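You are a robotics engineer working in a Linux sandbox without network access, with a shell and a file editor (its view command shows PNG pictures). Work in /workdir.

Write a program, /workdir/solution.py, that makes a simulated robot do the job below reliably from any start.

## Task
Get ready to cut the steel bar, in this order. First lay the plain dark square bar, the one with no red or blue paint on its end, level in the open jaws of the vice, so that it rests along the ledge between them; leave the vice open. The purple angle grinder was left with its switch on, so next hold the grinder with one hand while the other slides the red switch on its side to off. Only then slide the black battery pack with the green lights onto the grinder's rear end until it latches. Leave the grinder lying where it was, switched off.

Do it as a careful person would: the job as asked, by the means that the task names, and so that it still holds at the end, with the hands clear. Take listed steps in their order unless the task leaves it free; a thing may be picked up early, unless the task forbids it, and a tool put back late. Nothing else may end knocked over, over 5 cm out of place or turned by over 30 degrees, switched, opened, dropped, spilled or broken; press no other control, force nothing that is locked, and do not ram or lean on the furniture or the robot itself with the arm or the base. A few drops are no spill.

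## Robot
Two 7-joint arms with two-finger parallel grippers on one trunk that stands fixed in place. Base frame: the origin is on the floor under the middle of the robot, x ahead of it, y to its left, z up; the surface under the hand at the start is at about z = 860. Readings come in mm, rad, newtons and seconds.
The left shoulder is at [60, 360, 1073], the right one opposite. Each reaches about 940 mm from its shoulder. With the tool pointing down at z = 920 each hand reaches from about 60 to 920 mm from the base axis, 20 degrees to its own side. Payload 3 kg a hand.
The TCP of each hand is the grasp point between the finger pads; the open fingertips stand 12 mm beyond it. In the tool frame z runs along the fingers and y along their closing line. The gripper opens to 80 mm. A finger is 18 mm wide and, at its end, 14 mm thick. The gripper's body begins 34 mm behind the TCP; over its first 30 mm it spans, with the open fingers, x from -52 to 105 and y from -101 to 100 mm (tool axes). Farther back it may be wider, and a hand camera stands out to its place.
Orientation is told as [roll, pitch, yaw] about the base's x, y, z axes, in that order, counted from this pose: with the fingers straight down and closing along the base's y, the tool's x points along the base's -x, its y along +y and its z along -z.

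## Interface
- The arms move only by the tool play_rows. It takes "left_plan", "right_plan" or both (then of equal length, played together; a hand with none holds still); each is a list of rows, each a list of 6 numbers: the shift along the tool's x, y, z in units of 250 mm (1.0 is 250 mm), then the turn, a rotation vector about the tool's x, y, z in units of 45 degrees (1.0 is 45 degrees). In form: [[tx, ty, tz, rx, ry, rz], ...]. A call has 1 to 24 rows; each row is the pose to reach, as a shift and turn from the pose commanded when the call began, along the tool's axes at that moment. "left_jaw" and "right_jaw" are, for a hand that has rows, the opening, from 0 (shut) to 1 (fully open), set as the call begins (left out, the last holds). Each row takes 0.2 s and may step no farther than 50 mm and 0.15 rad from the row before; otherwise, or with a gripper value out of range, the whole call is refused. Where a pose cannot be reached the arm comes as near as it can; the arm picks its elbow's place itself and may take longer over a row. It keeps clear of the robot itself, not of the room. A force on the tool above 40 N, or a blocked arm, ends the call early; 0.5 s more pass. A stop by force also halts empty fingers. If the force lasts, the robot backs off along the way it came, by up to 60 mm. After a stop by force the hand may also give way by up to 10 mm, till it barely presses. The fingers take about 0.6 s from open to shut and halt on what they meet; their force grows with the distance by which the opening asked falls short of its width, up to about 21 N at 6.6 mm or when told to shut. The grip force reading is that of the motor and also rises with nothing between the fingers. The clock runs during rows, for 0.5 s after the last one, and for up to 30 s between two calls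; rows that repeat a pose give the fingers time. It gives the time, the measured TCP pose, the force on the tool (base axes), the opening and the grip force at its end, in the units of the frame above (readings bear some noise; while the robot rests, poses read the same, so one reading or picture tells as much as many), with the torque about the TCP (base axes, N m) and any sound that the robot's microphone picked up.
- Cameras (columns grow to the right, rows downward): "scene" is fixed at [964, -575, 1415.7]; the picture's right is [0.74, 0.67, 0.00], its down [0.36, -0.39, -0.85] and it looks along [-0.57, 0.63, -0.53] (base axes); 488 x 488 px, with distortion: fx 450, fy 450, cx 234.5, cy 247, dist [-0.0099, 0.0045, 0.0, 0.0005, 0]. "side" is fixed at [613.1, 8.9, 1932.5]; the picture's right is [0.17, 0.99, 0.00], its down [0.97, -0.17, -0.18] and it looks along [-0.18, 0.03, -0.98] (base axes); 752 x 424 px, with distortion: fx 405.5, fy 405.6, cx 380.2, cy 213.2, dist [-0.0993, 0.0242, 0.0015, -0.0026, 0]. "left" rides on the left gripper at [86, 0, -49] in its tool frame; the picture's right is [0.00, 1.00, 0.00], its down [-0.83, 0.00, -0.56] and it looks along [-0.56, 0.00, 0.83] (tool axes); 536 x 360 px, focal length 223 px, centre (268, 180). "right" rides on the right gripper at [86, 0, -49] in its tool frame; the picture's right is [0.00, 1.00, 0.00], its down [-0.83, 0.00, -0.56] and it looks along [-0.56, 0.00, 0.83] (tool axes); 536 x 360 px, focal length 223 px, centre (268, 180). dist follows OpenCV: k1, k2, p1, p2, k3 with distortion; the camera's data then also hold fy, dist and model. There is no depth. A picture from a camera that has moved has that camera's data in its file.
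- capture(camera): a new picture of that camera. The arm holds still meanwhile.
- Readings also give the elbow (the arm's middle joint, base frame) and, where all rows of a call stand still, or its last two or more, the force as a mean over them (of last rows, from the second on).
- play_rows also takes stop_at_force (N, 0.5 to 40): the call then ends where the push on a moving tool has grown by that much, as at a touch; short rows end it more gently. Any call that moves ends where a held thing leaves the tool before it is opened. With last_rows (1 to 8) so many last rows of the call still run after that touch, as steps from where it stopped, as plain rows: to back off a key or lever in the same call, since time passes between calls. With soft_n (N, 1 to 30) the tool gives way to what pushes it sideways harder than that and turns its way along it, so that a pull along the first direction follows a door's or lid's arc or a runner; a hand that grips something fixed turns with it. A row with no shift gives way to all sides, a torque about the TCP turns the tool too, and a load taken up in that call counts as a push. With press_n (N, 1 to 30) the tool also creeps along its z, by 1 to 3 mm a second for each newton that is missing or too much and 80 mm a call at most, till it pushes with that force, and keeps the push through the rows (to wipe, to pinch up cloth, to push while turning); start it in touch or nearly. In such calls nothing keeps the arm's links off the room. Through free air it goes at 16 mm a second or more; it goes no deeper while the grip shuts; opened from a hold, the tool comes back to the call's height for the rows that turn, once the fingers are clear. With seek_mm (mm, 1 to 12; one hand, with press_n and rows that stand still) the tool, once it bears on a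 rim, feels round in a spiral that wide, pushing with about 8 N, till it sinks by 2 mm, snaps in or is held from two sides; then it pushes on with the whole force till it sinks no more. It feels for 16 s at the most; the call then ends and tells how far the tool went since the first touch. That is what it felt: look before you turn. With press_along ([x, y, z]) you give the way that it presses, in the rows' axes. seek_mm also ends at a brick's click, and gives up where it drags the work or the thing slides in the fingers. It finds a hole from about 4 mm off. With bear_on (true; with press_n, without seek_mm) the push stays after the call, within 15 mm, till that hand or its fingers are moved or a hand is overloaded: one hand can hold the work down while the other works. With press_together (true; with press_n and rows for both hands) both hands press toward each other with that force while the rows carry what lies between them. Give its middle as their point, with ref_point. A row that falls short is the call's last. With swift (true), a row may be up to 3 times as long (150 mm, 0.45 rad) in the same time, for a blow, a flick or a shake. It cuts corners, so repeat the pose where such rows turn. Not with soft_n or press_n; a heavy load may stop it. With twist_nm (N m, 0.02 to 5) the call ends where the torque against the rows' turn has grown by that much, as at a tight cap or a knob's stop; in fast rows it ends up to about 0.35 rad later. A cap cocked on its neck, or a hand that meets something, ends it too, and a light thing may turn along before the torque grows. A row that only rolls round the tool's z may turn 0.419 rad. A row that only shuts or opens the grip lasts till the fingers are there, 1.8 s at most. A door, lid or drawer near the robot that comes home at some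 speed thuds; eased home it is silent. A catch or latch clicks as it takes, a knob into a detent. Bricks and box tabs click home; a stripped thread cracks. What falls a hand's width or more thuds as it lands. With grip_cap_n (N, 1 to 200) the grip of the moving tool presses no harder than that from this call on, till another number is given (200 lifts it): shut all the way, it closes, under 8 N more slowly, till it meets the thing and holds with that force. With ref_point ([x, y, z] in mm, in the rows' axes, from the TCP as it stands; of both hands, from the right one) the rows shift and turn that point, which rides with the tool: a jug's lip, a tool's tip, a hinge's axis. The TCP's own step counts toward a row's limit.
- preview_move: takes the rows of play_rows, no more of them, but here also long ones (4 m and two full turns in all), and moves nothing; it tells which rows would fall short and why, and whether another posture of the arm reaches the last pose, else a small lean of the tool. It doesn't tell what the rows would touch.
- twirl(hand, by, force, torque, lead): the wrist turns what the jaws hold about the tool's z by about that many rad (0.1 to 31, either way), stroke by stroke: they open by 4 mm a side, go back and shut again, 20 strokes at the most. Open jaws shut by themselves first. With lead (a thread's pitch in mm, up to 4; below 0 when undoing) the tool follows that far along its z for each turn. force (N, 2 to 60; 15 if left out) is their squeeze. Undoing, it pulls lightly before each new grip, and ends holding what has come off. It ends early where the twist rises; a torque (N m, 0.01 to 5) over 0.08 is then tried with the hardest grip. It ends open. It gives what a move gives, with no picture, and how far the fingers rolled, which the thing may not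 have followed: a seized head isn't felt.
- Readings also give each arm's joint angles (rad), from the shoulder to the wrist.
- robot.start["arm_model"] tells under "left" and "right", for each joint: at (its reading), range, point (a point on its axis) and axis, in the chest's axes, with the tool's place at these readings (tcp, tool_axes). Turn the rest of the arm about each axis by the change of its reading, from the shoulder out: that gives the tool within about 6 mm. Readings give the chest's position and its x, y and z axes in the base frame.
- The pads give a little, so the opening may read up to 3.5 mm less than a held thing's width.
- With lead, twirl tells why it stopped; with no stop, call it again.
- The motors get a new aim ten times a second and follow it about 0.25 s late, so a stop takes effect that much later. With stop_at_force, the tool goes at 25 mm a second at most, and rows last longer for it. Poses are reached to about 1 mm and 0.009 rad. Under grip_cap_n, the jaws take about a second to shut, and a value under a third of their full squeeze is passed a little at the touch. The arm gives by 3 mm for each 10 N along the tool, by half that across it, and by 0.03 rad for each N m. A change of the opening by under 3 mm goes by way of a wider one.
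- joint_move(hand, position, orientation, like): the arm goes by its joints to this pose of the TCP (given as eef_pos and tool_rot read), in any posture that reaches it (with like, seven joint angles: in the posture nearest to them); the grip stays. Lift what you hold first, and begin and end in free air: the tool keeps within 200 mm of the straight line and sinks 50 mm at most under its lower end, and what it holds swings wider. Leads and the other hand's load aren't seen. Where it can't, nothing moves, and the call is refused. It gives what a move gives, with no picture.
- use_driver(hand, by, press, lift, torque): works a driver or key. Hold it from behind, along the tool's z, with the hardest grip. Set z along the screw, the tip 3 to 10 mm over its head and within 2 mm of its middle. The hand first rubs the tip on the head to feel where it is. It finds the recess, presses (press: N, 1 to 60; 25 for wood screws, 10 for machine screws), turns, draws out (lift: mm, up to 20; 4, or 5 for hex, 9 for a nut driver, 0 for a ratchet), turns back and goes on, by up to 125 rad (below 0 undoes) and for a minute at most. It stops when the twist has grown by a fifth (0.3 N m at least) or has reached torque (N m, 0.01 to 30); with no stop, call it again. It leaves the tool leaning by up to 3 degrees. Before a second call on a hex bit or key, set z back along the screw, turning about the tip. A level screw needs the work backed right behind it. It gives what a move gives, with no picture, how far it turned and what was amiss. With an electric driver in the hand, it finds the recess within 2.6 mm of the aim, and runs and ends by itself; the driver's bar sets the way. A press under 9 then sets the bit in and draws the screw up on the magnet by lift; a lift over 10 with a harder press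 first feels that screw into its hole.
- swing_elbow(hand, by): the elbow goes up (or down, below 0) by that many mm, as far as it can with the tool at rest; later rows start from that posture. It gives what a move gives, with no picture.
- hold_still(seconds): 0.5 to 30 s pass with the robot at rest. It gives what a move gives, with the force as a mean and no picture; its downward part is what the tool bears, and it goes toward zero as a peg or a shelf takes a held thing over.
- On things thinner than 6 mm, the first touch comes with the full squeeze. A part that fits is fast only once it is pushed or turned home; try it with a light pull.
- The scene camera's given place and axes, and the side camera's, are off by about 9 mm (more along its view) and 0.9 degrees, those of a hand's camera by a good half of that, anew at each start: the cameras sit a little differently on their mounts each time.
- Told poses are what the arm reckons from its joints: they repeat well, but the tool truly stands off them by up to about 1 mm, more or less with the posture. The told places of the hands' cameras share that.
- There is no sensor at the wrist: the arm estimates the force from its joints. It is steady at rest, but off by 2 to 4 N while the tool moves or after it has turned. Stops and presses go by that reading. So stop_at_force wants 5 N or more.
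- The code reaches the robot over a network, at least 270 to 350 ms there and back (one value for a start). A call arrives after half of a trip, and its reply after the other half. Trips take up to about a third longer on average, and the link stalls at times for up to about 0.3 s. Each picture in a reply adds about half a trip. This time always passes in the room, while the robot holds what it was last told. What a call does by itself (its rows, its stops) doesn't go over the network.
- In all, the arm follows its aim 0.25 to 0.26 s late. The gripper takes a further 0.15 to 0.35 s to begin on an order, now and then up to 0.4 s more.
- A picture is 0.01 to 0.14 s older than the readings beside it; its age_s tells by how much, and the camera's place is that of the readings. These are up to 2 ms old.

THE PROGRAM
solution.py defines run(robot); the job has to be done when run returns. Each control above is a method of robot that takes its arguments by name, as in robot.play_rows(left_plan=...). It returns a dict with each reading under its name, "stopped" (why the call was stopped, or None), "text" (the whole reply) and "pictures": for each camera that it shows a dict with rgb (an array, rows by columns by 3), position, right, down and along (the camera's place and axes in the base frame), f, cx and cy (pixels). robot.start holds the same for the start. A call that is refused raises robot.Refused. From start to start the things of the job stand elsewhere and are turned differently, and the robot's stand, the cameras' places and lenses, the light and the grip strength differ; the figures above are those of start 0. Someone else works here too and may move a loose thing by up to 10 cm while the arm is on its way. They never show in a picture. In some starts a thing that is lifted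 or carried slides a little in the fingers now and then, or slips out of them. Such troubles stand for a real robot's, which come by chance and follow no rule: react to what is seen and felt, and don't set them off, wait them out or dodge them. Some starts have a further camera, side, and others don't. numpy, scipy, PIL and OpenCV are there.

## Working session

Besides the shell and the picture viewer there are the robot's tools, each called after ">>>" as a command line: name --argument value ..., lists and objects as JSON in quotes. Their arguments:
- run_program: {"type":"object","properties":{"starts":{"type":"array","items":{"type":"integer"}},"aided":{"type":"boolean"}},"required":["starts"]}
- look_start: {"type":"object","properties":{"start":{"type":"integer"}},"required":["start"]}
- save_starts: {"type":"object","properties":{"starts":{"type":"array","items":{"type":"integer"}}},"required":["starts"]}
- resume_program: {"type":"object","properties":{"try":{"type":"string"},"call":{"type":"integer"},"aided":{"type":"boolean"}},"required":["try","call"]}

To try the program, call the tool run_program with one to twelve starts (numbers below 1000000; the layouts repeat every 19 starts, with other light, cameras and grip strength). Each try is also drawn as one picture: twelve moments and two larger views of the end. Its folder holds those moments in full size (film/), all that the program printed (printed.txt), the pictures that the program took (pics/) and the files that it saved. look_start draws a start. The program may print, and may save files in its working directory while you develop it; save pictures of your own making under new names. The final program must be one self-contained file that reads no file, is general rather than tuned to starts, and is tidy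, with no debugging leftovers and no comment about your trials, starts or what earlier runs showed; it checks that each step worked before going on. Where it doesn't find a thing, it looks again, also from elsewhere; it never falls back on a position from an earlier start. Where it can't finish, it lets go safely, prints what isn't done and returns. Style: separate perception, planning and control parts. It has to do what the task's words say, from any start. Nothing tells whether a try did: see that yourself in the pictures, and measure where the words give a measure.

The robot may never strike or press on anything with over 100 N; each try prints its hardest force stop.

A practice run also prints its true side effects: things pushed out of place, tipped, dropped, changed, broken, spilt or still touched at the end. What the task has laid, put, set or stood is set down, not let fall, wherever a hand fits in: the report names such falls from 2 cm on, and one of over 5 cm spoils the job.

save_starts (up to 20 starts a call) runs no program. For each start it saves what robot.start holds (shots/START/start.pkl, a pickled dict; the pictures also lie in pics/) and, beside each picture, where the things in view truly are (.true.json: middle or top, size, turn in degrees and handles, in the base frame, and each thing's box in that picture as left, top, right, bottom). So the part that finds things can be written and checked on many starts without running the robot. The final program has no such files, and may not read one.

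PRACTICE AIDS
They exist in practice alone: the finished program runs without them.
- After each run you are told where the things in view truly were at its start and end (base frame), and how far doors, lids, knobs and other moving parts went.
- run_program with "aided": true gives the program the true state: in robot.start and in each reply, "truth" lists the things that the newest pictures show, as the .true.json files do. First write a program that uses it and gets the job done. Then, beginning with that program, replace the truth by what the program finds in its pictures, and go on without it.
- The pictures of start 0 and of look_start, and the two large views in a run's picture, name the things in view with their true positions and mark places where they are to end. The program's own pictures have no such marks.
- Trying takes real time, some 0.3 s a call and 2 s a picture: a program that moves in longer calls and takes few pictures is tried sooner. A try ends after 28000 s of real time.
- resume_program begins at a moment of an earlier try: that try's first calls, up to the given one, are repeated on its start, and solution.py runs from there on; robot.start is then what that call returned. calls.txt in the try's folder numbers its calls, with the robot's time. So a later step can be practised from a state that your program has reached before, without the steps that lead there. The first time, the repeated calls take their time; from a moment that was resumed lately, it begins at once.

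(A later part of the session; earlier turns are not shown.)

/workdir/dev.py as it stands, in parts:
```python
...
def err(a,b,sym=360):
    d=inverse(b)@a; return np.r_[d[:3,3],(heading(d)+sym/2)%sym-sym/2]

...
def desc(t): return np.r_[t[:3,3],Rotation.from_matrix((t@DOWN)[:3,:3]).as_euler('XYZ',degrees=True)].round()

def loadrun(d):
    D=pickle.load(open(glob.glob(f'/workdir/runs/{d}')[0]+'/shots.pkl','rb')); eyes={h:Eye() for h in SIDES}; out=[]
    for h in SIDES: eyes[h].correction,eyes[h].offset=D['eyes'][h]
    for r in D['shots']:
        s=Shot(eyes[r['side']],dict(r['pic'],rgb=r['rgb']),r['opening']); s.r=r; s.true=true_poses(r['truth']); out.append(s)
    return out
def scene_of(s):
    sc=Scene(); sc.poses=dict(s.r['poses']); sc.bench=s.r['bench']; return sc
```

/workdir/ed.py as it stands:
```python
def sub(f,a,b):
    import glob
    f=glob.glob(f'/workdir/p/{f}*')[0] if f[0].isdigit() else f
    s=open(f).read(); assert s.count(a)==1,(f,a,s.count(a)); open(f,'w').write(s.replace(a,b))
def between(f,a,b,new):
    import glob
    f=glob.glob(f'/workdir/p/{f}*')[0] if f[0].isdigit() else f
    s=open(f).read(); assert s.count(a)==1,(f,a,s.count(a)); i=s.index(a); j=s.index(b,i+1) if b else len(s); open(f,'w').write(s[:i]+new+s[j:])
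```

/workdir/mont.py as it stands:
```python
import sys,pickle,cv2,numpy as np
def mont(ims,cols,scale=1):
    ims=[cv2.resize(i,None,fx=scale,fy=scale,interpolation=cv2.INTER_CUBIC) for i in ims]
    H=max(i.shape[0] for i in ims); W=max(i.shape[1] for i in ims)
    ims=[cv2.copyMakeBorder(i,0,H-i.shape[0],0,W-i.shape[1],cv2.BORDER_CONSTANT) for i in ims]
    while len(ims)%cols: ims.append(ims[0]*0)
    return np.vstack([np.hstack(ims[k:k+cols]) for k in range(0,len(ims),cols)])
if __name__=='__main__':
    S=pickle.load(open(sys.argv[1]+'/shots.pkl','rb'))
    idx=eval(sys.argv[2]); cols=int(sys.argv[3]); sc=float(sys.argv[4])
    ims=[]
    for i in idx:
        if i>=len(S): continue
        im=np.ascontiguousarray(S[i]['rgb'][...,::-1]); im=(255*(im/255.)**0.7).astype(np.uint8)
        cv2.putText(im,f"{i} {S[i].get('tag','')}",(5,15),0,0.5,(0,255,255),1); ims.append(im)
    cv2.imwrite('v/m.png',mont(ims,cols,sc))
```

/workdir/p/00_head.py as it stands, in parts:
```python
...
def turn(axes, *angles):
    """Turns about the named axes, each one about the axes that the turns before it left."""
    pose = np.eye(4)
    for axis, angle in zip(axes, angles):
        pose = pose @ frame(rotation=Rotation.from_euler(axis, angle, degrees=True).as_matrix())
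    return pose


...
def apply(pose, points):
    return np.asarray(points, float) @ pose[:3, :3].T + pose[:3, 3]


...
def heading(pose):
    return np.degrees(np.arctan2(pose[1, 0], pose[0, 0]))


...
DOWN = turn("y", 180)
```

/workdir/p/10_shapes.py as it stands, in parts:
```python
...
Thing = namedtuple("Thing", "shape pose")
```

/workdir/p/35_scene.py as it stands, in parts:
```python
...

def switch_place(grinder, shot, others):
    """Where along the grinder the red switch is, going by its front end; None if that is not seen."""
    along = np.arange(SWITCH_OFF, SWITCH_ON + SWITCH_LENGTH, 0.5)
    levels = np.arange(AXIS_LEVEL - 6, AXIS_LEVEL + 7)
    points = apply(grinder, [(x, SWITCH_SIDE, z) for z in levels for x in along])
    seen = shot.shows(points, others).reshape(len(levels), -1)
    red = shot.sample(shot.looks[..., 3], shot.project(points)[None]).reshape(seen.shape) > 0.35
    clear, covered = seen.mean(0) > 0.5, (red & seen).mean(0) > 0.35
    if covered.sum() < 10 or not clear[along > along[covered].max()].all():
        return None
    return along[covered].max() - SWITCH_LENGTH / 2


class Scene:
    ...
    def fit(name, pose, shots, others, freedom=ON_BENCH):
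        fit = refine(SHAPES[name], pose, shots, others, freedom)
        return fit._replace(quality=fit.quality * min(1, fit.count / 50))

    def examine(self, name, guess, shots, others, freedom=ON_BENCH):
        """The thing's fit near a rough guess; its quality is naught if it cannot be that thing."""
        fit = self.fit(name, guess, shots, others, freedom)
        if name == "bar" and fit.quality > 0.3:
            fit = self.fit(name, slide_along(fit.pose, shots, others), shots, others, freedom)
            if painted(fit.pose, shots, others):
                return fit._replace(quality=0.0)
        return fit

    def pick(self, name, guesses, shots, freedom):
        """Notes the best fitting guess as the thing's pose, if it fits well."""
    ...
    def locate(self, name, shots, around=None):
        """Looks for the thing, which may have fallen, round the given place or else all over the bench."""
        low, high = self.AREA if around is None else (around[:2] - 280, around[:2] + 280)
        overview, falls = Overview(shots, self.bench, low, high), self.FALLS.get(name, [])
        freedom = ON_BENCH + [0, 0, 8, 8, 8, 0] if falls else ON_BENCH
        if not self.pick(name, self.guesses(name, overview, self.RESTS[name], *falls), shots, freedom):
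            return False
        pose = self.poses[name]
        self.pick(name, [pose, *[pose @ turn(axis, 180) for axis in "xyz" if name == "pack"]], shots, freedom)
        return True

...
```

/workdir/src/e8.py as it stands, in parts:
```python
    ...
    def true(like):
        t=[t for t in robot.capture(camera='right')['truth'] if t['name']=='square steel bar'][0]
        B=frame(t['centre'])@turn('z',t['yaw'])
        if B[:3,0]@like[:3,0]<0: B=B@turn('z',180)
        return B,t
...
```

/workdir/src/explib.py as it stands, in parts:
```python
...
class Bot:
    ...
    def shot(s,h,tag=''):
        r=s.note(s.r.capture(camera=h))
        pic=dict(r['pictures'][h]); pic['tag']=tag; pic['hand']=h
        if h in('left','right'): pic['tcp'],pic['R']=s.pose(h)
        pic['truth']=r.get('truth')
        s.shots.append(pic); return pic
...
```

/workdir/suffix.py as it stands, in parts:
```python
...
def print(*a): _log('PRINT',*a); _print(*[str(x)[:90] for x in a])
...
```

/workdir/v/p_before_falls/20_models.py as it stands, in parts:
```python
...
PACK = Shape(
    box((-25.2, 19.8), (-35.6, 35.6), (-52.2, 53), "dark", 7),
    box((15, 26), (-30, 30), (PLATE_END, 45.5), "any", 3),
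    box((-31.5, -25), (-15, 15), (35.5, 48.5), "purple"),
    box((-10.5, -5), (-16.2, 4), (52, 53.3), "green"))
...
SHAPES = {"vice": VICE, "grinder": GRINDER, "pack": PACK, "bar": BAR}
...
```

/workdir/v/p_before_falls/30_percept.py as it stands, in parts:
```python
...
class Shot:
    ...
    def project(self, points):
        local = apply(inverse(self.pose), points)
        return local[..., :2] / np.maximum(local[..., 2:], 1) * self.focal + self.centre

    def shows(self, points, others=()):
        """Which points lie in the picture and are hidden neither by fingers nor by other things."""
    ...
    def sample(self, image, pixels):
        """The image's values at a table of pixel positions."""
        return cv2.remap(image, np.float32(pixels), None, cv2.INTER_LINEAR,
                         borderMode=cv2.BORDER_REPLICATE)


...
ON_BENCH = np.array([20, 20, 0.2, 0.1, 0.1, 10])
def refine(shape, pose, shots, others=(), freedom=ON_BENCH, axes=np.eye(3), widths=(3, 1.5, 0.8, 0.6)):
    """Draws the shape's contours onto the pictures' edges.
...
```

```bash
cd /workdir && export OMP_NUM_THREADS=1 OPENBLAS_NUM_THREADS=1 && python3 - <<'E'
from ed import *
sub('35','''        fit = refine(SHAPES[name], pose, shots, others, freedom)
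''','''        fit = refine(SHAPES[name], pose, shots, others, freedom, turn("z", heading(pose))[:3, :3])
''')
sub('35','''        freedom = ON_BENCH + [0, 0, 8, 8, 8, 0] if falls else ON_BENCH
''','''        freedom = ON_BENCH + 8 * np.array([0, 0, 1, name == "pack", 1, 0]) * bool(falls)
''')
sub('35','''def switch_place(''','''def tab_missing(pack, shots, others):
    """Whether the pictures lack the purple tab where the pack at this pose would show it."""
    points = apply(pack, [(-31.5, y, z) for y in (-10, 0, 10) for z in (39, 45)])
    purple = np.concatenate([shot.sample(shot.looks[..., 1], shot.project(points)[None])[0][
        shot.shows(points, [Thing(PACK, pack), *others])] for shot in shots])
    return len(purple) > 5 and np.median(purple) < 0.05


def switch_place(''')
sub('35','''                return fit._replace(quality=0.0)
''','''                return fit._replace(quality=0.0)
        if name == "pack" and tab_missing(fit.pose, shots, others):
            return fit._replace(quality=0.7 * fit.quality)
''')
E
cat > t20.py <<'E'
from dev import *
def val(pack,shots):
    points = apply(pack, [(-31.5, y, z) for y in (-10, 0, 10) for z in (39, 45)])
    p = np.concatenate([shot.sample(shot.looks[..., 1], shot.project(points)[None])[0][shot.shows(points, [Thing(PACK, pack)])] for shot in shots])
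    return '%d:%.2f'%(len(p),np.median(p)) if len(p) else '-'
for d in sorted(glob.glob('runs/01[58]_start*')):
    S=loadrun(os.path.basename(d)); p=S[18].r['poses']['pack']
    print(os.path.basename(d),[val(p@q,S[:18]) for q in (np.eye(4),turn('x',180),turn('z',180))],[val(p,[s]) for s in S[24:] if s.r['opening']>79 and not s.r['load'] and np.linalg.norm((s.tool-p)[:3,3])<200][:2])
S=loadrun('019_start9'); sc=scene_of(S[22]); sh=[s for s in S[20:27] if not s.r['load']][:5]; print(sc.locate('bar',sh,sh[0].true['bar'][:3,3]),desc(sc.poses['bar']@DOWN),err(sc.poses['bar'],sh[0].true['bar'],180))
E
python3 t20.py
```

```text
015_start0 ['22:0.12', '27:0.00', '24:0.00'] ['-', '-']
015_start1 ['30:0.12', '42:0.00', '30:0.00'] ['-', '-']
015_start10 ['27:0.13', '33:0.00', '30:0.00'] ['-', '-']
015_start11 ['21:0.12', '27:0.00', '18:0.00'] ['-', '-']
015_start3 ['18:0.12', '30:0.00', '12:0.00'] ['6:0.11', '3:0.11']
015_start4 ['27:0.13', '30:0.00', '27:0.00'] ['-', '-']
015_start5 ['30:0.12', '30:0.00', '30:0.00'] ['4:0.11', '-']
015_start7 ['21:0.13', '27:0.00', '16:0.00'] ['-', '-']
015_start8 ['24:0.12', '30:0.00', '24:0.00'] ['-', '-']
015_start9 ['25:0.12', '30:0.00', '36:0.00'] ['2:0.12', '-']
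018_start12 ['18:0.12', '24:0.00', '28:0.00'] ['6:0.10', '-']
018_start14 ['30:0.11', '36:0.00', '18:0.00'] ['-', '-']
018_start15 ['31:0.12', '42:0.00', '31:0.00'] ['-', '-']
018_start16 ['27:0.12', '30:0.00', '36:0.00'] ['-', '-']
018_start17 ['30:0.11', '30:0.00', '36:0.00'] ['-', '-']
018_start18 ['30:0.12', '30:0.00', '36:0.00'] ['-', '-']
018_start19 ['22:0.11', '27:0.00', '25:0.00'] ['-', '-']
018_start20 ['30:0.12', '42:0.01', '30:0.00'] ['-', '-']
018_start21 ['30:0.11', '30:0.00', '24:0.00'] ['-', '-']
018_start22 ['26:0.12', '32:0.00', '12:0.00'] ['6:0.12', '3:0.12']
018_start23 ['27:0.11', '30:0.00', '30:0.00'] ['-', '-']
018_start24 ['30:0.11', '30:0.00', '30:0.00'] ['-', '-']
True [760. -71. 868.   0.  -0. 129.] [ 1.29 -0.26  1.76  0.37]
```

```bash
cd /workdir; cat build.sh; wc -l p/*; cat p/00_head* p/10_shapes* p/20_models*
```

```text
#!/bin/bash
cd /workdir; cat p/[0-9]*.py > solution.py; [ "$1" = final ] || cat suffix.py >> solution.py; python3 -c "import solution" && wc -l solution.py
   91 p/00_head.py
  101 p/10_shapes.py
   78 p/20_models.py
  253 p/30_percept.py
  175 p/35_scene.py
   90 p/40_arm.py
  321 p/45_plan.py
   88 p/50_hand.py
  399 p/60_job.py
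 1596 total
"""Get ready to cut the steel bar: bar into the vice, grinder switched off, battery pack on.

Lengths are in mm, and angles in degrees where nothing else is said. A pose is a 4 x 4 matrix.
The parts, in order: geometry, models of the things, perception, planning, control, the job.
"""
from collections import namedtuple
from functools import cache
from itertools import chain, product

import cv2
import numpy as np
from scipy.optimize import least_squares
from scipy.spatial.transform import Rotation

SIDES = {"left": 1, "right": -1}


class GiveUp(Exception):
    """The job cannot be taken any further."""


class Retry(Exception):
    """An attempt at a step went wrong in a way that a fresh attempt may mend."""


# ----------------------------------------------------------------------------------------------
# Geometry
# ----------------------------------------------------------------------------------------------

def frame(position=(0, 0, 0), rotation=np.eye(3)):
    pose = np.eye(4)
    pose[:3, :3], pose[:3, 3] = rotation, position
    return pose


def shift(x=0, y=0, z=0):
    return frame((x, y, z))


def above(pose, height):
    return shift(z=height) @ pose


def turn(axes, *angles):
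    """Turns about the named axes, each one about the axes that the turns before it left."""
    pose = np.eye(4)
    for axis, angle in zip(axes, angles):
        pose = pose @ frame(rotation=Rotation.from_euler(axis, angle, degrees=True).as_matrix())
    return pose


def inverse(pose):
    return frame(-pose[:3, 3] @ pose[:3, :3], pose[:3, :3].T)


def apply(pose, points):
    return np.asarray(points, float) @ pose[:3, :3].T + pose[:3, 3]


def unit(vectors):
    return vectors / np.maximum(np.linalg.norm(vectors, axis=-1, keepdims=True), 1e-9)


def heading(pose):
    return np.degrees(np.arctan2(pose[1, 0], pose[0, 0]))


def difference(a, b):
    """The distance and the angle between two poses."""
    angle = Rotation.from_matrix(a[:3, :3].T @ b[:3, :3]).magnitude()
    return np.linalg.norm(a[:3, 3] - b[:3, 3]), np.degrees(angle)


def line(start, end, step, angle_step):
    """Poses on the straight way to the end, without the start, no farther apart than the steps."""
    distance, angle = difference(start, end)
    count = max(1, int(np.ceil(max(distance / step, angle / angle_step))))
    spin = Rotation.from_matrix(start[:3, :3].T @ end[:3, :3]).as_rotvec()
    return [frame(start[:3, 3] + share * (end - start)[:3, 3],
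                  start[:3, :3] @ Rotation.from_rotvec(share * spin).as_matrix())
            for share in np.arange(1, count + 1) / count]


def rigid(axes):
    """The rotation matrix nearest to three rounded axes."""
    u, _, v = np.linalg.svd(np.array(axes, float).T)
    return u @ v


DOWN = turn("y", 180)

Part = namedtuple("Part", "planes edges rounding tone")


def prism(corners, span, axis, rounding, tone):
    """A convex outline drawn out along an axis; the rounding is added all round it."""
    corners = np.c_[corners, np.zeros(len(corners))]
    up = np.array([0, 0, 1.0])
    normals = unit(np.cross(np.roll(corners, -1, 0) - corners, up))
    planes = [np.r_[-up, -span[0]], np.r_[up, span[1]]]
    edges = []
    for k, corner in enumerate(corners):
        planes.append(np.r_[normals[k], normals[k] @ corner])
        edges.append([corner + span[0] * up, corner + span[1] * up, normals[k - 1], normals[k]])
        for level, lid in zip(span, (-up, up)):
            edges.append([corners[k - 1] + level * up, corner + level * up, normals[k - 1], lid])
    planes, roll = np.array(planes), "zxy".index(axis)
    planes = np.c_[np.roll(planes[:, :3], roll, 1), planes[:, 3] + rounding]
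    return Part(planes, np.roll(edges, roll, 2), rounding, tone)


def box(x, y, z, tone="any", rounding=0):
    (x0, x1), (y0, y1), z = np.sort([x, y, z]) + [rounding, -rounding]
    return prism([(x0, y0), (x1, y0), (x1, y1), (x0, y1)], z, "z", rounding, tone)


def rod(axis, span, centre, radius, tone="any", rounding=0):
    """A cylinder; its centre is given in the two axes that follow its own in x, y, z, x, y."""
    angles = np.linspace(0, 2 * np.pi, 24 if radius > 14 else 10, endpoint=False)
    corners = centre + (radius - rounding) * np.c_[np.cos(angles), np.sin(angles)]
    return prism(corners, np.add(span, [rounding, -rounding]), axis, rounding, tone)


def moved(part, pose):
    normals = part.planes[:, :3] @ pose[:3, :3].T
    edges = np.concatenate([apply(pose, part.edges[:, :2]), part.edges[:, 2:] @ pose[:3, :3].T], 1)
    return part._replace(planes=np.c_[normals, part.planes[:, 3] + normals @ pose[:3, 3]], edges=edges)


class Shape:
    """A rigid thing made of convex parts, with samples along their edges."""

    def __init__(self, *parts, spacing=4.0):
        self.parts, self.tones = parts, np.array([part.tone for part in parts])
        self.planes = np.vstack([part.planes for part in parts])
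        self.firsts = np.cumsum([0] + [len(part.planes) for part in parts[:-1]])
        edges = np.vstack([part.edges for part in parts])
        owners = np.repeat(np.arange(len(parts)), [len(part.edges) for part in parts])
        lengths = np.linalg.norm(edges[:, 1] - edges[:, 0], axis=1)
        counts = np.ceil(lengths / spacing).astype(int)
        shares = np.concatenate([(np.arange(count) + 0.5) / count for count in counts])[:, None]
        start, end, *self.faces = np.repeat(edges, counts, 0).transpose(1, 0, 2)
        self.points, self.along = start + shares * (end - start), unit(end - start)
        self.owners = np.repeat(owners, counts)
        self.rounding = np.array([part.rounding for part in parts])[self.owners, None]
        self.rim = self.points + self.rounding * unit(self.faces[0] + self.faces[1])
        self.middle = (self.rim.min(0) + self.rim.max(0)) / 2
        self.radius = np.linalg.norm(self.rim - self.middle, axis=1).max() + spacing

    def bottom(self, pose):
        """The height of the shape's lowest point at this pose."""
        return (apply(pose, self.points)[:, 2:] - self.rounding).min()

    def resting(self, orientation, level=0):
        """The pose with this orientation at which the shape rests on the level."""
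        return above(orientation, level - self.bottom(orientation))

    def distance(self, points):
        """How far each point lies outside the shape, at least."""
        heights = points @ self.planes[:, :3].T - self.planes[:, 3]
        return np.maximum.reduceat(heights, self.firsts, axis=1).min(1)

    def crossings(self, eye, points):
        """Where the ray to each point enters each part: 0 at the eye, 1 at the point, else inf."""
        start = self.planes[:, :3] @ eye - self.planes[:, 3] + 0.3
        rate = (points - eye) @ self.planes[:, :3].T + 1e-9
        share = -start / rate
        enter = np.maximum.reduceat(np.where(rate < 0, share, 0), self.firsts, axis=1)
        leave = np.minimum.reduceat(np.where(rate > 0, share, np.inf), self.firsts, axis=1)
        return np.where(enter < leave, enter, np.inf)

    def outline(self, eye):
        """The contours seen from the eye: points, outward normals, and the tones on either side."""
        rays = self.points - eye
        facing = [(rays * face).sum(1) < 0 for face in self.faces]
        across = np.cross(self.along, unit(rays))
        on = (facing[0] != facing[1]) & (np.linalg.norm(across, axis=1) > 0.4)
        normals = unit(across[on])
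        normals *= np.sign((normals * (self.faces[0] + self.faces[1])[on]).sum(1, keepdims=True))
        points, owners = self.points[on] + self.rounding[on] * normals, self.owners[on]
        shares = self.crossings(eye, points + 0.8 * normals)
        shares[np.arange(len(points)), owners] = np.inf
        nearest = shares.min(1)
        inner = self.tones[owners]
        outer = np.where(np.isinf(nearest), "bench", self.tones[shares.argmin(1)])
        seen = (nearest > 1 - 1.5 / np.linalg.norm(rays[on], axis=1)) & (inner != "bulk")
        seen &= (inner != outer) | (inner == "any")
        return points[seen], normals[seen], inner[seen], outer[seen]


Thing = namedtuple("Thing", "shape pose")

# ----------------------------------------------------------------------------------------------
# Models of the things. A part's tone tells how it looks; "bulk" is room that a part may take up.
# ----------------------------------------------------------------------------------------------

# The bar: its origin is its middle, and x runs along it.
BAR_LENGTH, BAR_WIDTH = 220, 12
BAR = Shape(box((-110, 110), (-6, 6), (-6, 6), "dark"))
RAISED_BAR = Shape(box((-110, 110), (-6, 6), (-6, 6)))
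BAR_LINE = Shape(box((-260, 260), (-6, 6), (-6, 6), "dark"))

# The vice: its origin is on the bench under the middle of the ledge, and x runs toward the screw.
LEDGE_TOP, GAP_MIDDLE, GAP_WIDTH, JAW_END = 85, 3, 30, 50
VICE = Shape(
    box((-56, 137), (-74.5, 74.5), (0, 13), "dark", 2),
    box((-50, -19), (-50, 50), (13, 94), "any", 3),
    box((-19, -12), (-50, 50), (60, 95)),
    box((-12, 12), (-50, 50), (25, LEDGE_TOP)),
    box((18.5, 44), (-50, 50), (85.5, 95)),
    box((44, 77.5), (-50, 50), (30, 95), "any", 4),
    box((-12, 139), (-39.5, 39.5), (13, 25)),
    box((117, 137.5), (-24, 24), (25, 76.5), "any", 6),
    rod("x", (77, 187), (0, 56), 8.5),
    rod("x", (187, 211), (0, 56), 12),
    moved(rod("y", (-60, 60), (0, 0), 9, "bulk"), shift(200, 0, 56) @ turn("x", 24)),
    *[rod("z", (13, 21), centre, 9) for centre in product((-33, 108.5), (-63, 63))])

# The grinder, lying disc up: its origin is on the bench under the disc, x runs toward the head
# and the switch is on the side of -y. The pack slides down the rear of the foot, between rails.
FOOT_MIDDLE, FOOT_WIDTH, FOOT_DEPTH, FOOT_TOP, RAIL_TOP = -232, 74, 20, 85, 74
HANDLE_GRIP, HANDLE_WIDTH, AXIS_LEVEL = -120, 31, 36
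SWITCH_ON, SWITCH_OFF, SWITCH_LENGTH, SWITCH_SIDE, RIDGE = -95, -107, 30, -34.5, -92
GRINDER = Shape(
    box((-241.7, -222.3), (-36.8, 36.8), (1, 84.5), "purple", 5),
    box((-248.5, -241.7), (31.7, 36.7), (7, RAIL_TOP), "dark"),
    box((-248.5, -241.7), (-36.7, -31.7), (7, RAIL_TOP), "dark"),
    box((-294, -241.7), (-34, 34), (1, 6), "dark", 1),
    rod("x", (-222.3, -210), (0, 35), 26, "purple"),
    rod("x", (-210, -141), (0, 35), 27, "dark"),
    rod("x", (-141, -126), (0, 35), 27.5, "purple"),
    rod("x", (-126, -50), (0, 35), 31, "purple"),
    rod("z", (0, 80), (0, 0), 36, "bulk"),
    rod("z", (82, 85), (0, 0), 62.5, "dark"),
    rod("z", (85, 85.5), (0, 0), 44.5),
    *[moved(box((62, 69), (-19, 19), (72, 96), "bulk"), turn("z", a)) for a in range(125, 300, 32)],
    rod("y", (-146, -54), (36.5, 0), 15.5, "dark"),
    rod("y", (-54, -46), (36.5, 0), 25, "bulk"))

# The battery pack: its origin is its middle, x runs out of its slide plate and z out of its lights.
PACK_SIZE, PLATE_END, PACK_WEIGHT = np.array([52, 72, 105]), -50, 6
PACK = Shape(
    box((-25.2, 19.8), (-35.6, 35.6), (-52.2, 53), "dark", 7),
    box((15, 26), (-30, 30), (PLATE_END, 45.5), "any", 3),
    box((-31.5, -25), (-15, 15), (35.5, 48.5), "purple"),
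    box((-10.5, -5), (-16.2, 4), (52, 53.3), "green"))
PACK_HOME = shift(-270.5, 0, 61)

SHAPES = {"vice": VICE, "grinder": GRINDER, "pack": PACK, "bar": BAR}

# The hand, in the tool's frame.
FULL_OPENING, FINGER_REACH, FINGER_WIDTH, FINGER_THICKNESS = 80, 12, 18, 14
CAMERA = frame((86, 0, -49.1), rigid([(0, 1, 0), (-0.827, 0, -0.562), (-0.562, 0, 0.827)]))
PALM = Shape(
    box((-22, 22), (-103, 103), (-125, -34), "bulk", 4),
    box((-20, 20), (0, 95), (-155, -110), "bulk", 8),
    box((-53, -30), (-17, 17), (-80, -45), "bulk"),
    box((70, 107), (-16, 16), (-80, -50), "bulk", 4),
    box((20, 80), (-6, 6), (-98, -70), "bulk"),
    box((-46, 46), (-46, 46), (-260, -105), "bulk", 30), spacing=9)


@cache
def fingers(opening, slack=0):
    steps = ((9, (0, 14), (-5, FINGER_REACH)), (10, (6, 20), (-13, -5)), (11, (8, 26), (-34, -13)))
    grow = np.array([-slack, slack])
    return Shape(*[box(grow + (-x, x), side * (opening / 2 + grow + y), grow + z, "bulk")
                   for side in (-1, 1) for x, y, z in steps], spacing=6)
```

```bash
cd /workdir; cat p/30_percept* p/35_scene*
```

```text
# ----------------------------------------------------------------------------------------------
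# Perception
# ----------------------------------------------------------------------------------------------

BENCH_GUESS = 860
CHANNELS = ("light", "purple", "green", "red", "blue")


class Shot:
    """One picture from a hand's camera."""

    def __init__(self, eye, picture, opening):
        self.eye, self.focal = eye, picture["f"]
        self.centre = np.array([picture["cx"], picture["cy"]]) - 0.5
        self.told = frame(picture["position"], rigid([picture[k] for k in ("right", "down", "along")]))
        self.fingers = fingers(round(opening), slack=3)
        rgb = np.float32(picture["rgb"]) + 2
        cast = np.median((rgb / rgb.mean(2, keepdims=True)).reshape(-1, 3), 0)
        self.rgb = rgb / cast
        red, green, blue = cv2.GaussianBlur(self.rgb, (0, 0), 0.7).transpose(2, 0, 1)
        light = (red + green + blue) / 3 + 10
        hues = (np.minimum(red, blue) - green, green - np.maximum(red, blue),
                red - np.maximum(green, blue), blue - np.maximum(red, green))
        self.looks = np.dstack([np.log(light)] + [np.clip(hue / light, 0, 1) for hue in hues])

    @property
    def pose(self):
        return shift(*-self.eye.offset) @ self.told @ self.eye.correction

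    @property
    def tool(self):
        return shift(*-self.eye.offset) @ self.told @ inverse(CAMERA)

    def project(self, points):
        local = apply(inverse(self.pose), points)
        return local[..., :2] / np.maximum(local[..., 2:], 1) * self.focal + self.centre

    def shows(self, points, others=()):
        """Which points lie in the picture and are hidden neither by fingers nor by other things."""
        pixels = self.project(points)
        seen = ((pixels > 3) & (pixels < np.array(self.rgb.shape[1::-1]) - 4)).all(1)
        for shape, pose in (Thing(self.fingers, self.tool), *others):
            back = inverse(pose)
            shares = shape.crossings(apply(back, self.pose[:3, 3]), apply(back, points[seen]))
            seen[seen] = shares.min(1) > 0.998
        return seen

    def sample(self, image, pixels):
        """The image's values at a table of pixel positions."""
        return cv2.remap(image, np.float32(pixels), None, cv2.INTER_LINEAR,
                         borderMode=cv2.BORDER_REPLICATE)


class Eye:
    """A hand's camera. It learns from its own pictures how it sits on its mount."""

    def __init__(self):
        self.correction, self.offset = np.eye(4), np.zeros(3)
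        self.offsets, self.views, self.matches = [], [], []
        self.sift = cv2.SIFT_create(1500, contrastThreshold=0.012, enable_precise_upscale=True)

    def take(self, picture, tool, opening):
        """Makes a shot of the picture, whose told place is tied to the tool's own readings."""
        shot = Shot(self, picture, opening)
        self.offsets.append(shot.told[:3, 3] - (tool @ CAMERA)[:3, 3])
        self.offset = np.median(self.offsets, 0)
        return shot

    def learn(self, shot):
        """Matches the shot's features with those of the earlier shots."""
        grey = np.uint8(255 * np.clip(shot.rgb.mean(2) / 255, 0, 1) ** 0.7)
        keys, marks = self.sift.detectAndCompute(grey, None)
        if len(keys) < 2:
            return
        pixels = np.array([key.pt for key in keys])
        rays = unit(np.c_[(pixels - shot.centre) / shot.focal, np.ones(len(keys))])
        free = shot.shows(apply(shot.pose, 300 * rays))
        rays, marks = rays[free], np.sqrt(marks / marks.sum(1, keepdims=True))[free]
        for k, (_, old_rays, old_marks) in enumerate(self.views):
            for best, *rest in cv2.BFMatcher().knnMatch(marks, old_marks, k=2):
                if rest and best.distance < 0.8 * rest[0].distance:
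                    self.matches.append([len(self.views), k, *rays[best.queryIdx], *old_rays[best.trainIdx]])
        self.views.append((shot.told, rays, marks))

    def calibrate(self, focal):
        """Finds the correction under which matched rays meet, and gives the points where they do."""
        told = np.array([view[0] for view in self.views])

        def correction(x):
            return frame(x[:3], Rotation.from_rotvec(x[3:], degrees=True).as_matrix())

        def meet(x, matches):
            first, second = (told @ correction(x))[matches[:, :2].astype(int).T]
            a = np.einsum("nij,nj->ni", first[:, :3, :3], matches[:, 2:5])
            b = np.einsum("nij,nj->ni", second[:, :3, :3], matches[:, 5:])
            across, base = np.cross(a, b), (second - first)[:, :3, 3]
            sine = np.linalg.norm(across, axis=1) + 1e-9
            depths = np.array([(np.cross(base, ray) * across).sum(1) / sine ** 2 for ray in (b, a)])
            miss = (base * across).sum(1) / sine / (np.hypot(*depths) + 1) * focal
            sound = (sine > 0.1) & (depths.min(0) > 60) & (depths.max(0) < 900)
            return miss, first[:, :3, 3] + a * depths[0, :, None] - self.offset, sound

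        x, matches = np.zeros(6), np.array(self.matches).reshape(-1, 8)
        miss, points, sound = meet(x, matches)
        matches = matches[sound & (abs(miss) < 16) & (abs(points[:, 2] - BENCH_GUESS) < 150)]
        prior = 0.3 / np.repeat([6, 0.6], 3)
        for scale in (4, 1.5, 0.5, 0.3):
            x = least_squares(lambda x: np.r_[meet(x, matches)[0], x * prior], x,
                              loss="cauchy", f_scale=scale).x
        self.correction = correction(x)
        miss, points, _ = meet(x, matches)
        return points[abs(miss) < 0.7]


def commonest(values, width):
    """The place where the values lie thickest."""
    peak = values[np.argmax((abs(values[:, None] - values) < width).sum(1))]
    return np.median(values[abs(values - peak) < 2 * width])


def contrast(steps, inner, outer):
    """How well changes of the looks, going outward, fit the edge between two tones: 0 to 1."""
    light, purple, green = steps[..., 0], steps[..., 1], steps[..., 2]
    inner, outer = inner[:, None], outer[:, None]
    fit = np.select(
        [inner == "green", inner == "purple", outer == "purple", (inner == "dark") & (outer == "bench")],
        [3 * green, -3 * purple + 0.3 * abs(light), 3 * purple + 0.3 * abs(light), light], abs(light))
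    return np.clip(np.where(inner == "green", -fit, fit) / 0.3, 0, 1)


Edges = namedtuple("Edges", "points normals scale offsets weights")


def measure_edges(shape, pose, shot, others, reach):
    """The picture's edges within reach (px) of each contour point of the shape at this pose."""
    camera = shot.pose
    points, normals, inner, outer = shape.outline(apply(inverse(pose), camera[:3, 3]))
    points, normals = apply(pose, points), normals @ pose[:3, :3].T
    seen = shot.shows(points, others)
    if not seen.any():
        return None
    points, normals, inner, outer = points[seen], normals[seen], inner[seen], outer[seen]
    pixels = shot.project(points)
    across = unit((normals @ camera[:3, :3])[:, :2])
    scale = ((shot.project(points + 0.1 * normals) - pixels) * across).sum(1) / 0.1
    places = np.arange(-reach - 2, reach + 2.1, 0.5)
    track = pixels[:, None] + places[:, None] * across[:, None]
    aside = across[:, None, ::-1] * [-1, 1]
    colours = sum(shot.sample(shot.rgb, track + k * aside) for k in (-1.2, 0, 1.2))
    looks = shot.sample(shot.looks[..., :3], track)
    slope = np.linalg.norm(colours[:, 5:-1] - colours[:, 1:-5], axis=2)
    slope += np.linalg.norm(colours[:, 4:-2] - colours[:, 2:-4], axis=2)
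    before, peak, after = slope[:, :-2], slope[:, 1:-1], slope[:, 2:]
    offsets = places[4:-4] + 0.25 * (before - after) / np.minimum(before - 2 * peak + after, -1e-6)
    weights = contrast(looks[:, 7:-1] - looks[:, 1:-7], inner, outer) * (peak > before) * (peak >= after)
    return Edges(points, normals, scale, np.clip(offsets, -reach, reach), weights)


Fit = namedtuple("Fit", "pose quality count")
ON_BENCH = np.array([20, 20, 0.2, 0.1, 0.1, 10])


def refine(shape, pose, shots, others=(), freedom=ON_BENCH, axes=np.eye(3), widths=(3, 1.5, 0.8, 0.6)):
    """Draws the shape's contours onto the pictures' edges.

    The freedom tells how far the pose may be off, in shifts along and turns about the axes. The
    quality is the share of the contour that has found its edge.
    """
    basis = np.kron(np.diag([1, np.pi / 180]), axes) * freedom
    total = np.zeros(6)
    for width in widths:
        found = [measure_edges(shape, pose, shot, others, np.ceil(3 * width)) for shot in shots]
        found = [edges for edges in found if edges]
        if not found:
            return Fit(pose, 0.0, 0)
        points, normals, scale, offsets, weights = map(np.concatenate, zip(*found))
        pivot = apply(pose, shape.middle)
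        rates = np.c_[normals, np.cross(points - pivot, normals)] @ basis * scale[:, None]
        step = np.zeros(6)
        for _ in range(8):
            pull = weights * np.exp(-0.5 * ((offsets - (rates @ step)[:, None]) / width) ** 2)
            pull /= (pull.sum(1, keepdims=True) + 0.15) * 4 * width ** 2
            system = rates.T * pull.sum(1) @ rates + np.eye(6)
            step = np.linalg.solve(system, rates.T @ (pull * offsets).sum(1) - total)
        total += step
        slide, spin = np.split(basis @ step, 2)
        pose = frame(pivot + slide, Rotation.from_rotvec(spin).as_matrix()) @ shift(*-pivot) @ pose
    near = abs(offsets - (rates @ step)[:, None]) < np.maximum(1, 0.8 * scale)[:, None]
    return Fit(pose, (weights * near).max(1).mean(), len(points))


class Overview:
    """The shots' edges and colours, redrawn as seen from straight above at any level."""

    CELL, LAYER = 4, 12

    def __init__(self, shots, bench, low, high):
        self.shots, self.bench, self.layers = shots, bench, {}
        self.grid = np.dstack(np.meshgrid(*[np.arange(a, b, self.CELL) for a, b in zip(low, high)]))

    def layer(self, index):
        if index not in self.layers:
            points = np.dstack([self.grid, np.full(self.grid.shape[:2], self.bench + index * self.LAYER)])
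            total, weights = 0, 0.3
            for shot in self.shots:
                rays = unit(points - shot.pose[:3, 3])
                coarse = points[::3, ::3]
                seen = np.float32(shot.shows(coarse.reshape(-1, 3))).reshape(coarse.shape[:2])
                weight = cv2.resize(seen, points.shape[1::-1]) * np.float32(rays[..., 2:] ** 4)[..., 0]
                looks = shot.sample(shot.looks[..., :3], shot.project(points))
                gx, gy = (cv2.Sobel(looks[..., 0], -1, *order) / 4 for order in ((1, 0), (0, 1)))
                size = np.hypot(gx, gy) + 1e-6
                gx, gy, strength = gx / size, gy / size, size / (size + 0.25)
                maps = np.dstack([gx, gy, gx * gx - gy * gy, 2 * gx * gy]) * strength[..., None]
                maps = np.dstack([maps, np.clip(looks[..., 1:] * 6 - 0.4, 0, 1)])
                total, weights = total + maps * weight[..., None], weights + weight[..., None]
            self.layers[index] = cv2.GaussianBlur(total / weights, (0, 0), 0.6).transpose(2, 0, 1).copy()
        return self.layers[index]

    def propose(self, shape, rest, count, sweep=360):
        """The likeliest poses of a shape that lies on the bench as in the pose at rest."""
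        points, normals, inner, outer = shape.outline(apply(inverse(rest), (0, 0, 5000)))
        some = slice(None, None, len(points) // 110 + 1)
        points, normals = apply(rest, points)[some], (normals @ rest[:3, :3].T)[some]
        inner, outer, halves = inner[some], outer[some], np.int32(normals @ (0.5, 1, 0) > 0)
        margin = int(abs(np.hypot(*points[:, :2].T)).max() / self.CELL) + 3
        rows, columns = np.array(self.grid.shape[:2])
        levels = np.int32((points[:, 2] - 1) / self.LAYER)
        layers = {k: np.pad(self.layer(k), ((0, 0), (margin, margin), (margin, margin))) for k in set(levels)}
        best, yaws = np.full((rows, columns), -np.inf), np.zeros((rows, columns))

        def window(level, place):
            column, row = np.rint(place[:2] / self.CELL).astype(int) + margin
            return layers[level][:, row:row + rows, column:column + columns]

        for yaw in np.arange(0, sweep, max(3, 110 // margin)):
            spin, sides = turn("z", yaw), np.zeros((2, rows, columns), np.float32)
            for point, normal, level, tone, behind, side in zip(
                    apply(spin, points), apply(spin, normals), levels, inner, outer, halves):
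                (nx, ny, _), maps, score = np.float32(normal), window(level, point), sides[side]
                if tone == "dark" and behind == "bench":
                    score += nx * maps[0] + ny * maps[1]
                else:
                    score += (nx * nx - ny * ny) * maps[2] + 2 * nx * ny * maps[3]
                if tone in CHANNELS:
                    score += 2 * window(level, point - 4 * normal)[3 + CHANNELS.index(tone)]
            score = sides.min(0)
            yaws[score > best], best = yaw, np.maximum(best, score)
        peaks = np.argwhere(best == cv2.dilate(best, np.ones((7, 7))))
        peaks = peaks[np.argsort(-best[tuple(peaks.T)])[:count]]
        return [shift(*self.grid[k], self.bench) @ turn("z", yaws[k]) @ rest for k in map(tuple, peaks)]


def slide_along(pose, shots, others):
    """Shifts the bar's pose along its line to where the pictures show both of its sides."""
    middles = np.arange(-150, 151, 2)
    score = -0.002 * abs(middles)
    for shot in shots:
        edges = measure_edges(BAR_LINE, pose, shot, others, 1.5)
        if edges:
            places = apply(inverse(pose), edges.points)[:, 0]
            score += (abs(places - middles[:, None]) < BAR_LENGTH / 2) @ (edges.weights.max(1) - 0.25)
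    return pose @ shift(middles[score.argmax()])


def painted(pose, shots, others):
    """Whether the bar at this pose bears red or blue paint."""
    points = apply(pose, np.linspace((-BAR_LENGTH / 2, 0, 2), (BAR_LENGTH / 2, 0, 2), 56))
    paint, views = np.zeros(len(points)), np.zeros(len(points))
    for shot in shots:
        seen = shot.shows(points, others)
        paint += seen * (shot.sample(shot.looks[..., 3:], shot.project(points)[None])[0].max(1) > 0.45)
        views += seen
    return (paint > views / 2).sum() >= 2


def tab_missing(pack, shots, others):
    """Whether the pictures lack the purple tab where the pack at this pose would show it."""
    points = apply(pack, [(-31.5, y, z) for y in (-10, 0, 10) for z in (39, 45)])
    purple = np.concatenate([shot.sample(shot.looks[..., 1], shot.project(points)[None])[0][
        shot.shows(points, [Thing(PACK, pack), *others])] for shot in shots])
    return len(purple) > 5 and np.median(purple) < 0.05


def switch_place(grinder, shot, others):
    """Where along the grinder the red switch is, going by its front end; None if that is not seen."""
    along = np.arange(SWITCH_OFF, SWITCH_ON + SWITCH_LENGTH, 0.5)
    levels = np.arange(AXIS_LEVEL - 6, AXIS_LEVEL + 7)
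    points = apply(grinder, [(x, SWITCH_SIDE, z) for z in levels for x in along])
    seen = shot.shows(points, others).reshape(len(levels), -1)
    red = shot.sample(shot.looks[..., 3], shot.project(points)[None]).reshape(seen.shape) > 0.35
    clear, covered = seen.mean(0) > 0.5, (red & seen).mean(0) > 0.35
    if covered.sum() < 10 or not clear[along > along[covered].max()].all():
        return None
    return along[covered].max() - SWITCH_LENGTH / 2


class Scene:
    """Where the bench and the things on it are."""

    AREA = (180, -760), (1040, 760)
    SURE = {"vice": 0.42, "grinder": 0.45, "pack": 0.45, "bar": 0.5}
    RESTS = {"vice": np.eye(4), "grinder": np.eye(4), "pack": PACK.resting(np.eye(4)),
             "bar": BAR.resting(np.eye(4))}
    FALLS = {"pack": [PACK.resting(turn(axis, angle)) for axis in "xy" for angle in range(30, 360, 30)],
             "bar": [BAR.resting(turn("y", way * angle)) for way in (1, -1) for angle in (7, 14, 22, 32)]
             + [BAR.resting(np.eye(4), level) for level in (13, 65, LEDGE_TOP, LEDGE_TOP + 10)]}

    def __init__(self):
        self.bench, self.poses, self.first_seen, self.last_seen = BENCH_GUESS, {}, {}, {}

    def things(self, *without):
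        return [Thing(SHAPES[name], pose) for name, pose in self.poses.items() if name not in without]

    def forget(self, name, pose):
        """The thing's place is no longer known; it is likely to be near this pose."""
        self.poses.pop(name, None)
        self.last_seen[name] = pose[:3, 3]

    def map_bench(self, shots, points):
        """Finds the bench's height and all things. The points are places that were seen twice."""
        heights = np.sort(points[:, 2])
        if len(heights) > 50:
            self.bench = commonest(heights[:len(heights) // 3], 2)
        overview = Overview(shots, self.bench, *self.AREA)
        loose = ON_BENCH + [0, 0, 5, 0, 0, 0]
        for name, rest in self.RESTS.items():
            self.pick(name, self.guesses(name, overview, rest), shots, loose)
        levels = [self.poses[name][2, 3] for name in ("vice", "grinder") if name in self.poses]
        self.bench = np.mean(levels or self.bench)
        for name, pose in self.poses.items():
            pose[2, 3] = self.bench + self.RESTS[name][2, 3]

    @staticmethod
    def guesses(name, overview, *rests):
        count, sweep = (8, 180) if name == "bar" else (3, 360)
        return [pose for rest in rests for pose in overview.propose(SHAPES[name], rest, count, sweep)]

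    @staticmethod
    def fit(name, pose, shots, others, freedom=ON_BENCH):
        fit = refine(SHAPES[name], pose, shots, others, freedom, turn("z", heading(pose))[:3, :3])
        return fit._replace(quality=fit.quality * min(1, fit.count / 50))

    def examine(self, name, guess, shots, others, freedom=ON_BENCH):
        """The thing's fit near a rough guess; its quality is naught if it cannot be that thing."""
        fit = self.fit(name, guess, shots, others, freedom)
        if name == "bar" and fit.quality > 0.3:
            fit = self.fit(name, slide_along(fit.pose, shots, others), shots, others, freedom)
            if painted(fit.pose, shots, others):
                return fit._replace(quality=0.0)
        if name == "pack" and tab_missing(fit.pose, shots, others):
            return fit._replace(quality=0.7 * fit.quality)
        return fit

    def pick(self, name, guesses, shots, freedom):
        """Notes the best fitting guess as the thing's pose, if it fits well."""
        fits = [self.examine(name, pose, shots, self.things(name), freedom) for pose in guesses]
        best = max(fits, key=lambda fit: fit.quality)
        if best.quality > self.SURE[name]:
            self.poses[name] = best.pose
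            self.first_seen.setdefault(name, best.pose[:3, 3])
        return best.quality > self.SURE[name]

    def locate(self, name, shots, around=None):
        """Looks for the thing, which may have fallen, round the given place or else all over the bench."""
        low, high = self.AREA if around is None else (around[:2] - 280, around[:2] + 280)
        overview, falls = Overview(shots, self.bench, low, high), self.FALLS.get(name, [])
        freedom = ON_BENCH + 8 * np.array([0, 0, 1, name == "pack", 1, 0]) * bool(falls)
        if not self.pick(name, self.guesses(name, overview, self.RESTS[name], *falls), shots, freedom):
            return False
        pose = self.poses[name]
        self.pick(name, [pose, *[pose @ turn(axis, 180) for axis in "xyz" if name == "pack"]], shots, freedom)
        return True

    def track(self, name, shot, others=()):
        """Measures the thing anew, provided that it is still about where it was."""
        pose, others = self.poses[name], [*self.things(name), *others]
        fit = self.fit(name, pose, [shot], others)
        if fit.quality < 0.7:
            overview = Overview([shot], self.bench, pose[:2, 3] - 300, pose[:2, 3] + 300)
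            for guess in self.guesses(name, overview, shift(*-pose[:2, 3], -self.bench) @ pose):
                if difference(guess, pose)[0] < 70:
                    rival = self.examine(name, guess, [shot], others)
                    fit = rival if rival.quality > fit.quality + 0.1 else fit
        if fit.quality > 0.75 * self.SURE[name]:
            self.poses[name] = fit.pose
        return fit.quality > 0.75 * self.SURE[name]

    def on_ledge(self, bar):
        """Whether the bar at this pose lies level along the vice's ledge."""
        bar = shift(-GAP_MIDDLE, 0, -LEDGE_TOP - BAR_WIDTH / 2) @ inverse(self.poses["vice"]) @ bar
        aside, _, up = abs(apply(bar, [(-JAW_END, 0, 0), (JAW_END, 0, 0)])).max(0)
        return aside < (GAP_WIDTH - BAR_WIDTH) / 2 + 2 and up < 4 and abs(bar[1, 3]) < JAW_END - 5

    def at_home(self, pack):
        """Whether the pack at this pose sits at the lower end of the grinder's rails."""
        return max(difference(self.poses["grinder"] @ PACK_HOME, pack)) < 7

    def shows_bar_laid(self, shot, guess):
        fit = refine(RAISED_BAR, guess, [shot], self.things("bar"), np.array([5, 5, 1, 0.1, 1, 3]))
        if fit.quality > 0.3 and self.on_ledge(fit.pose):
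            self.poses["bar"] = fit.pose
        return "bar" in self.poses

    def shows_pack_fitted(self, shot):
        self.track("grinder", shot)
        self.poses["pack"] = self.poses["grinder"] @ PACK_HOME
        return self.track("pack", shot) and self.at_home(self.poses["pack"])


def in_hand(name, grasp, shot, others):
    """The tool's pose on the thing that it holds, which may have slid between the pads, or None."""
    shape, play = (RAISED_BAR, 1.5) if name == "bar" else (SHAPES[name], 10)
    axes, freedom = shot.tool[:3, :3], np.array([play, 0.5, 10, 0.5, 10, 0.5])

    def attempt(x, z, tilt):
        pose = shot.tool @ shift(x, 0, z) @ turn("y", tilt) @ inverse(grasp)
        fit = refine(shape, pose, [shot], others, freedom, axes, widths=(5, 3, 1.5, 1))
        doubt = 0.002 * np.linalg.norm((x, z, tilt))
        return fit._replace(quality=fit.quality * min(1, fit.count / 15) - doubt)

    best = attempt(0, 0, 0)
    if best.quality < 0.6:
        tries = product((-8, 0, 8), (-4, 0, 6, 12), range(-36, 37, 12))
        rival = max((attempt(*slide) for slide in tries), key=lambda fit: fit.quality)
        best = rival if rival.quality > best.quality + 0.2 else best
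    return inverse(best.pose) @ shot.tool if best.quality > 0.45 else None
```

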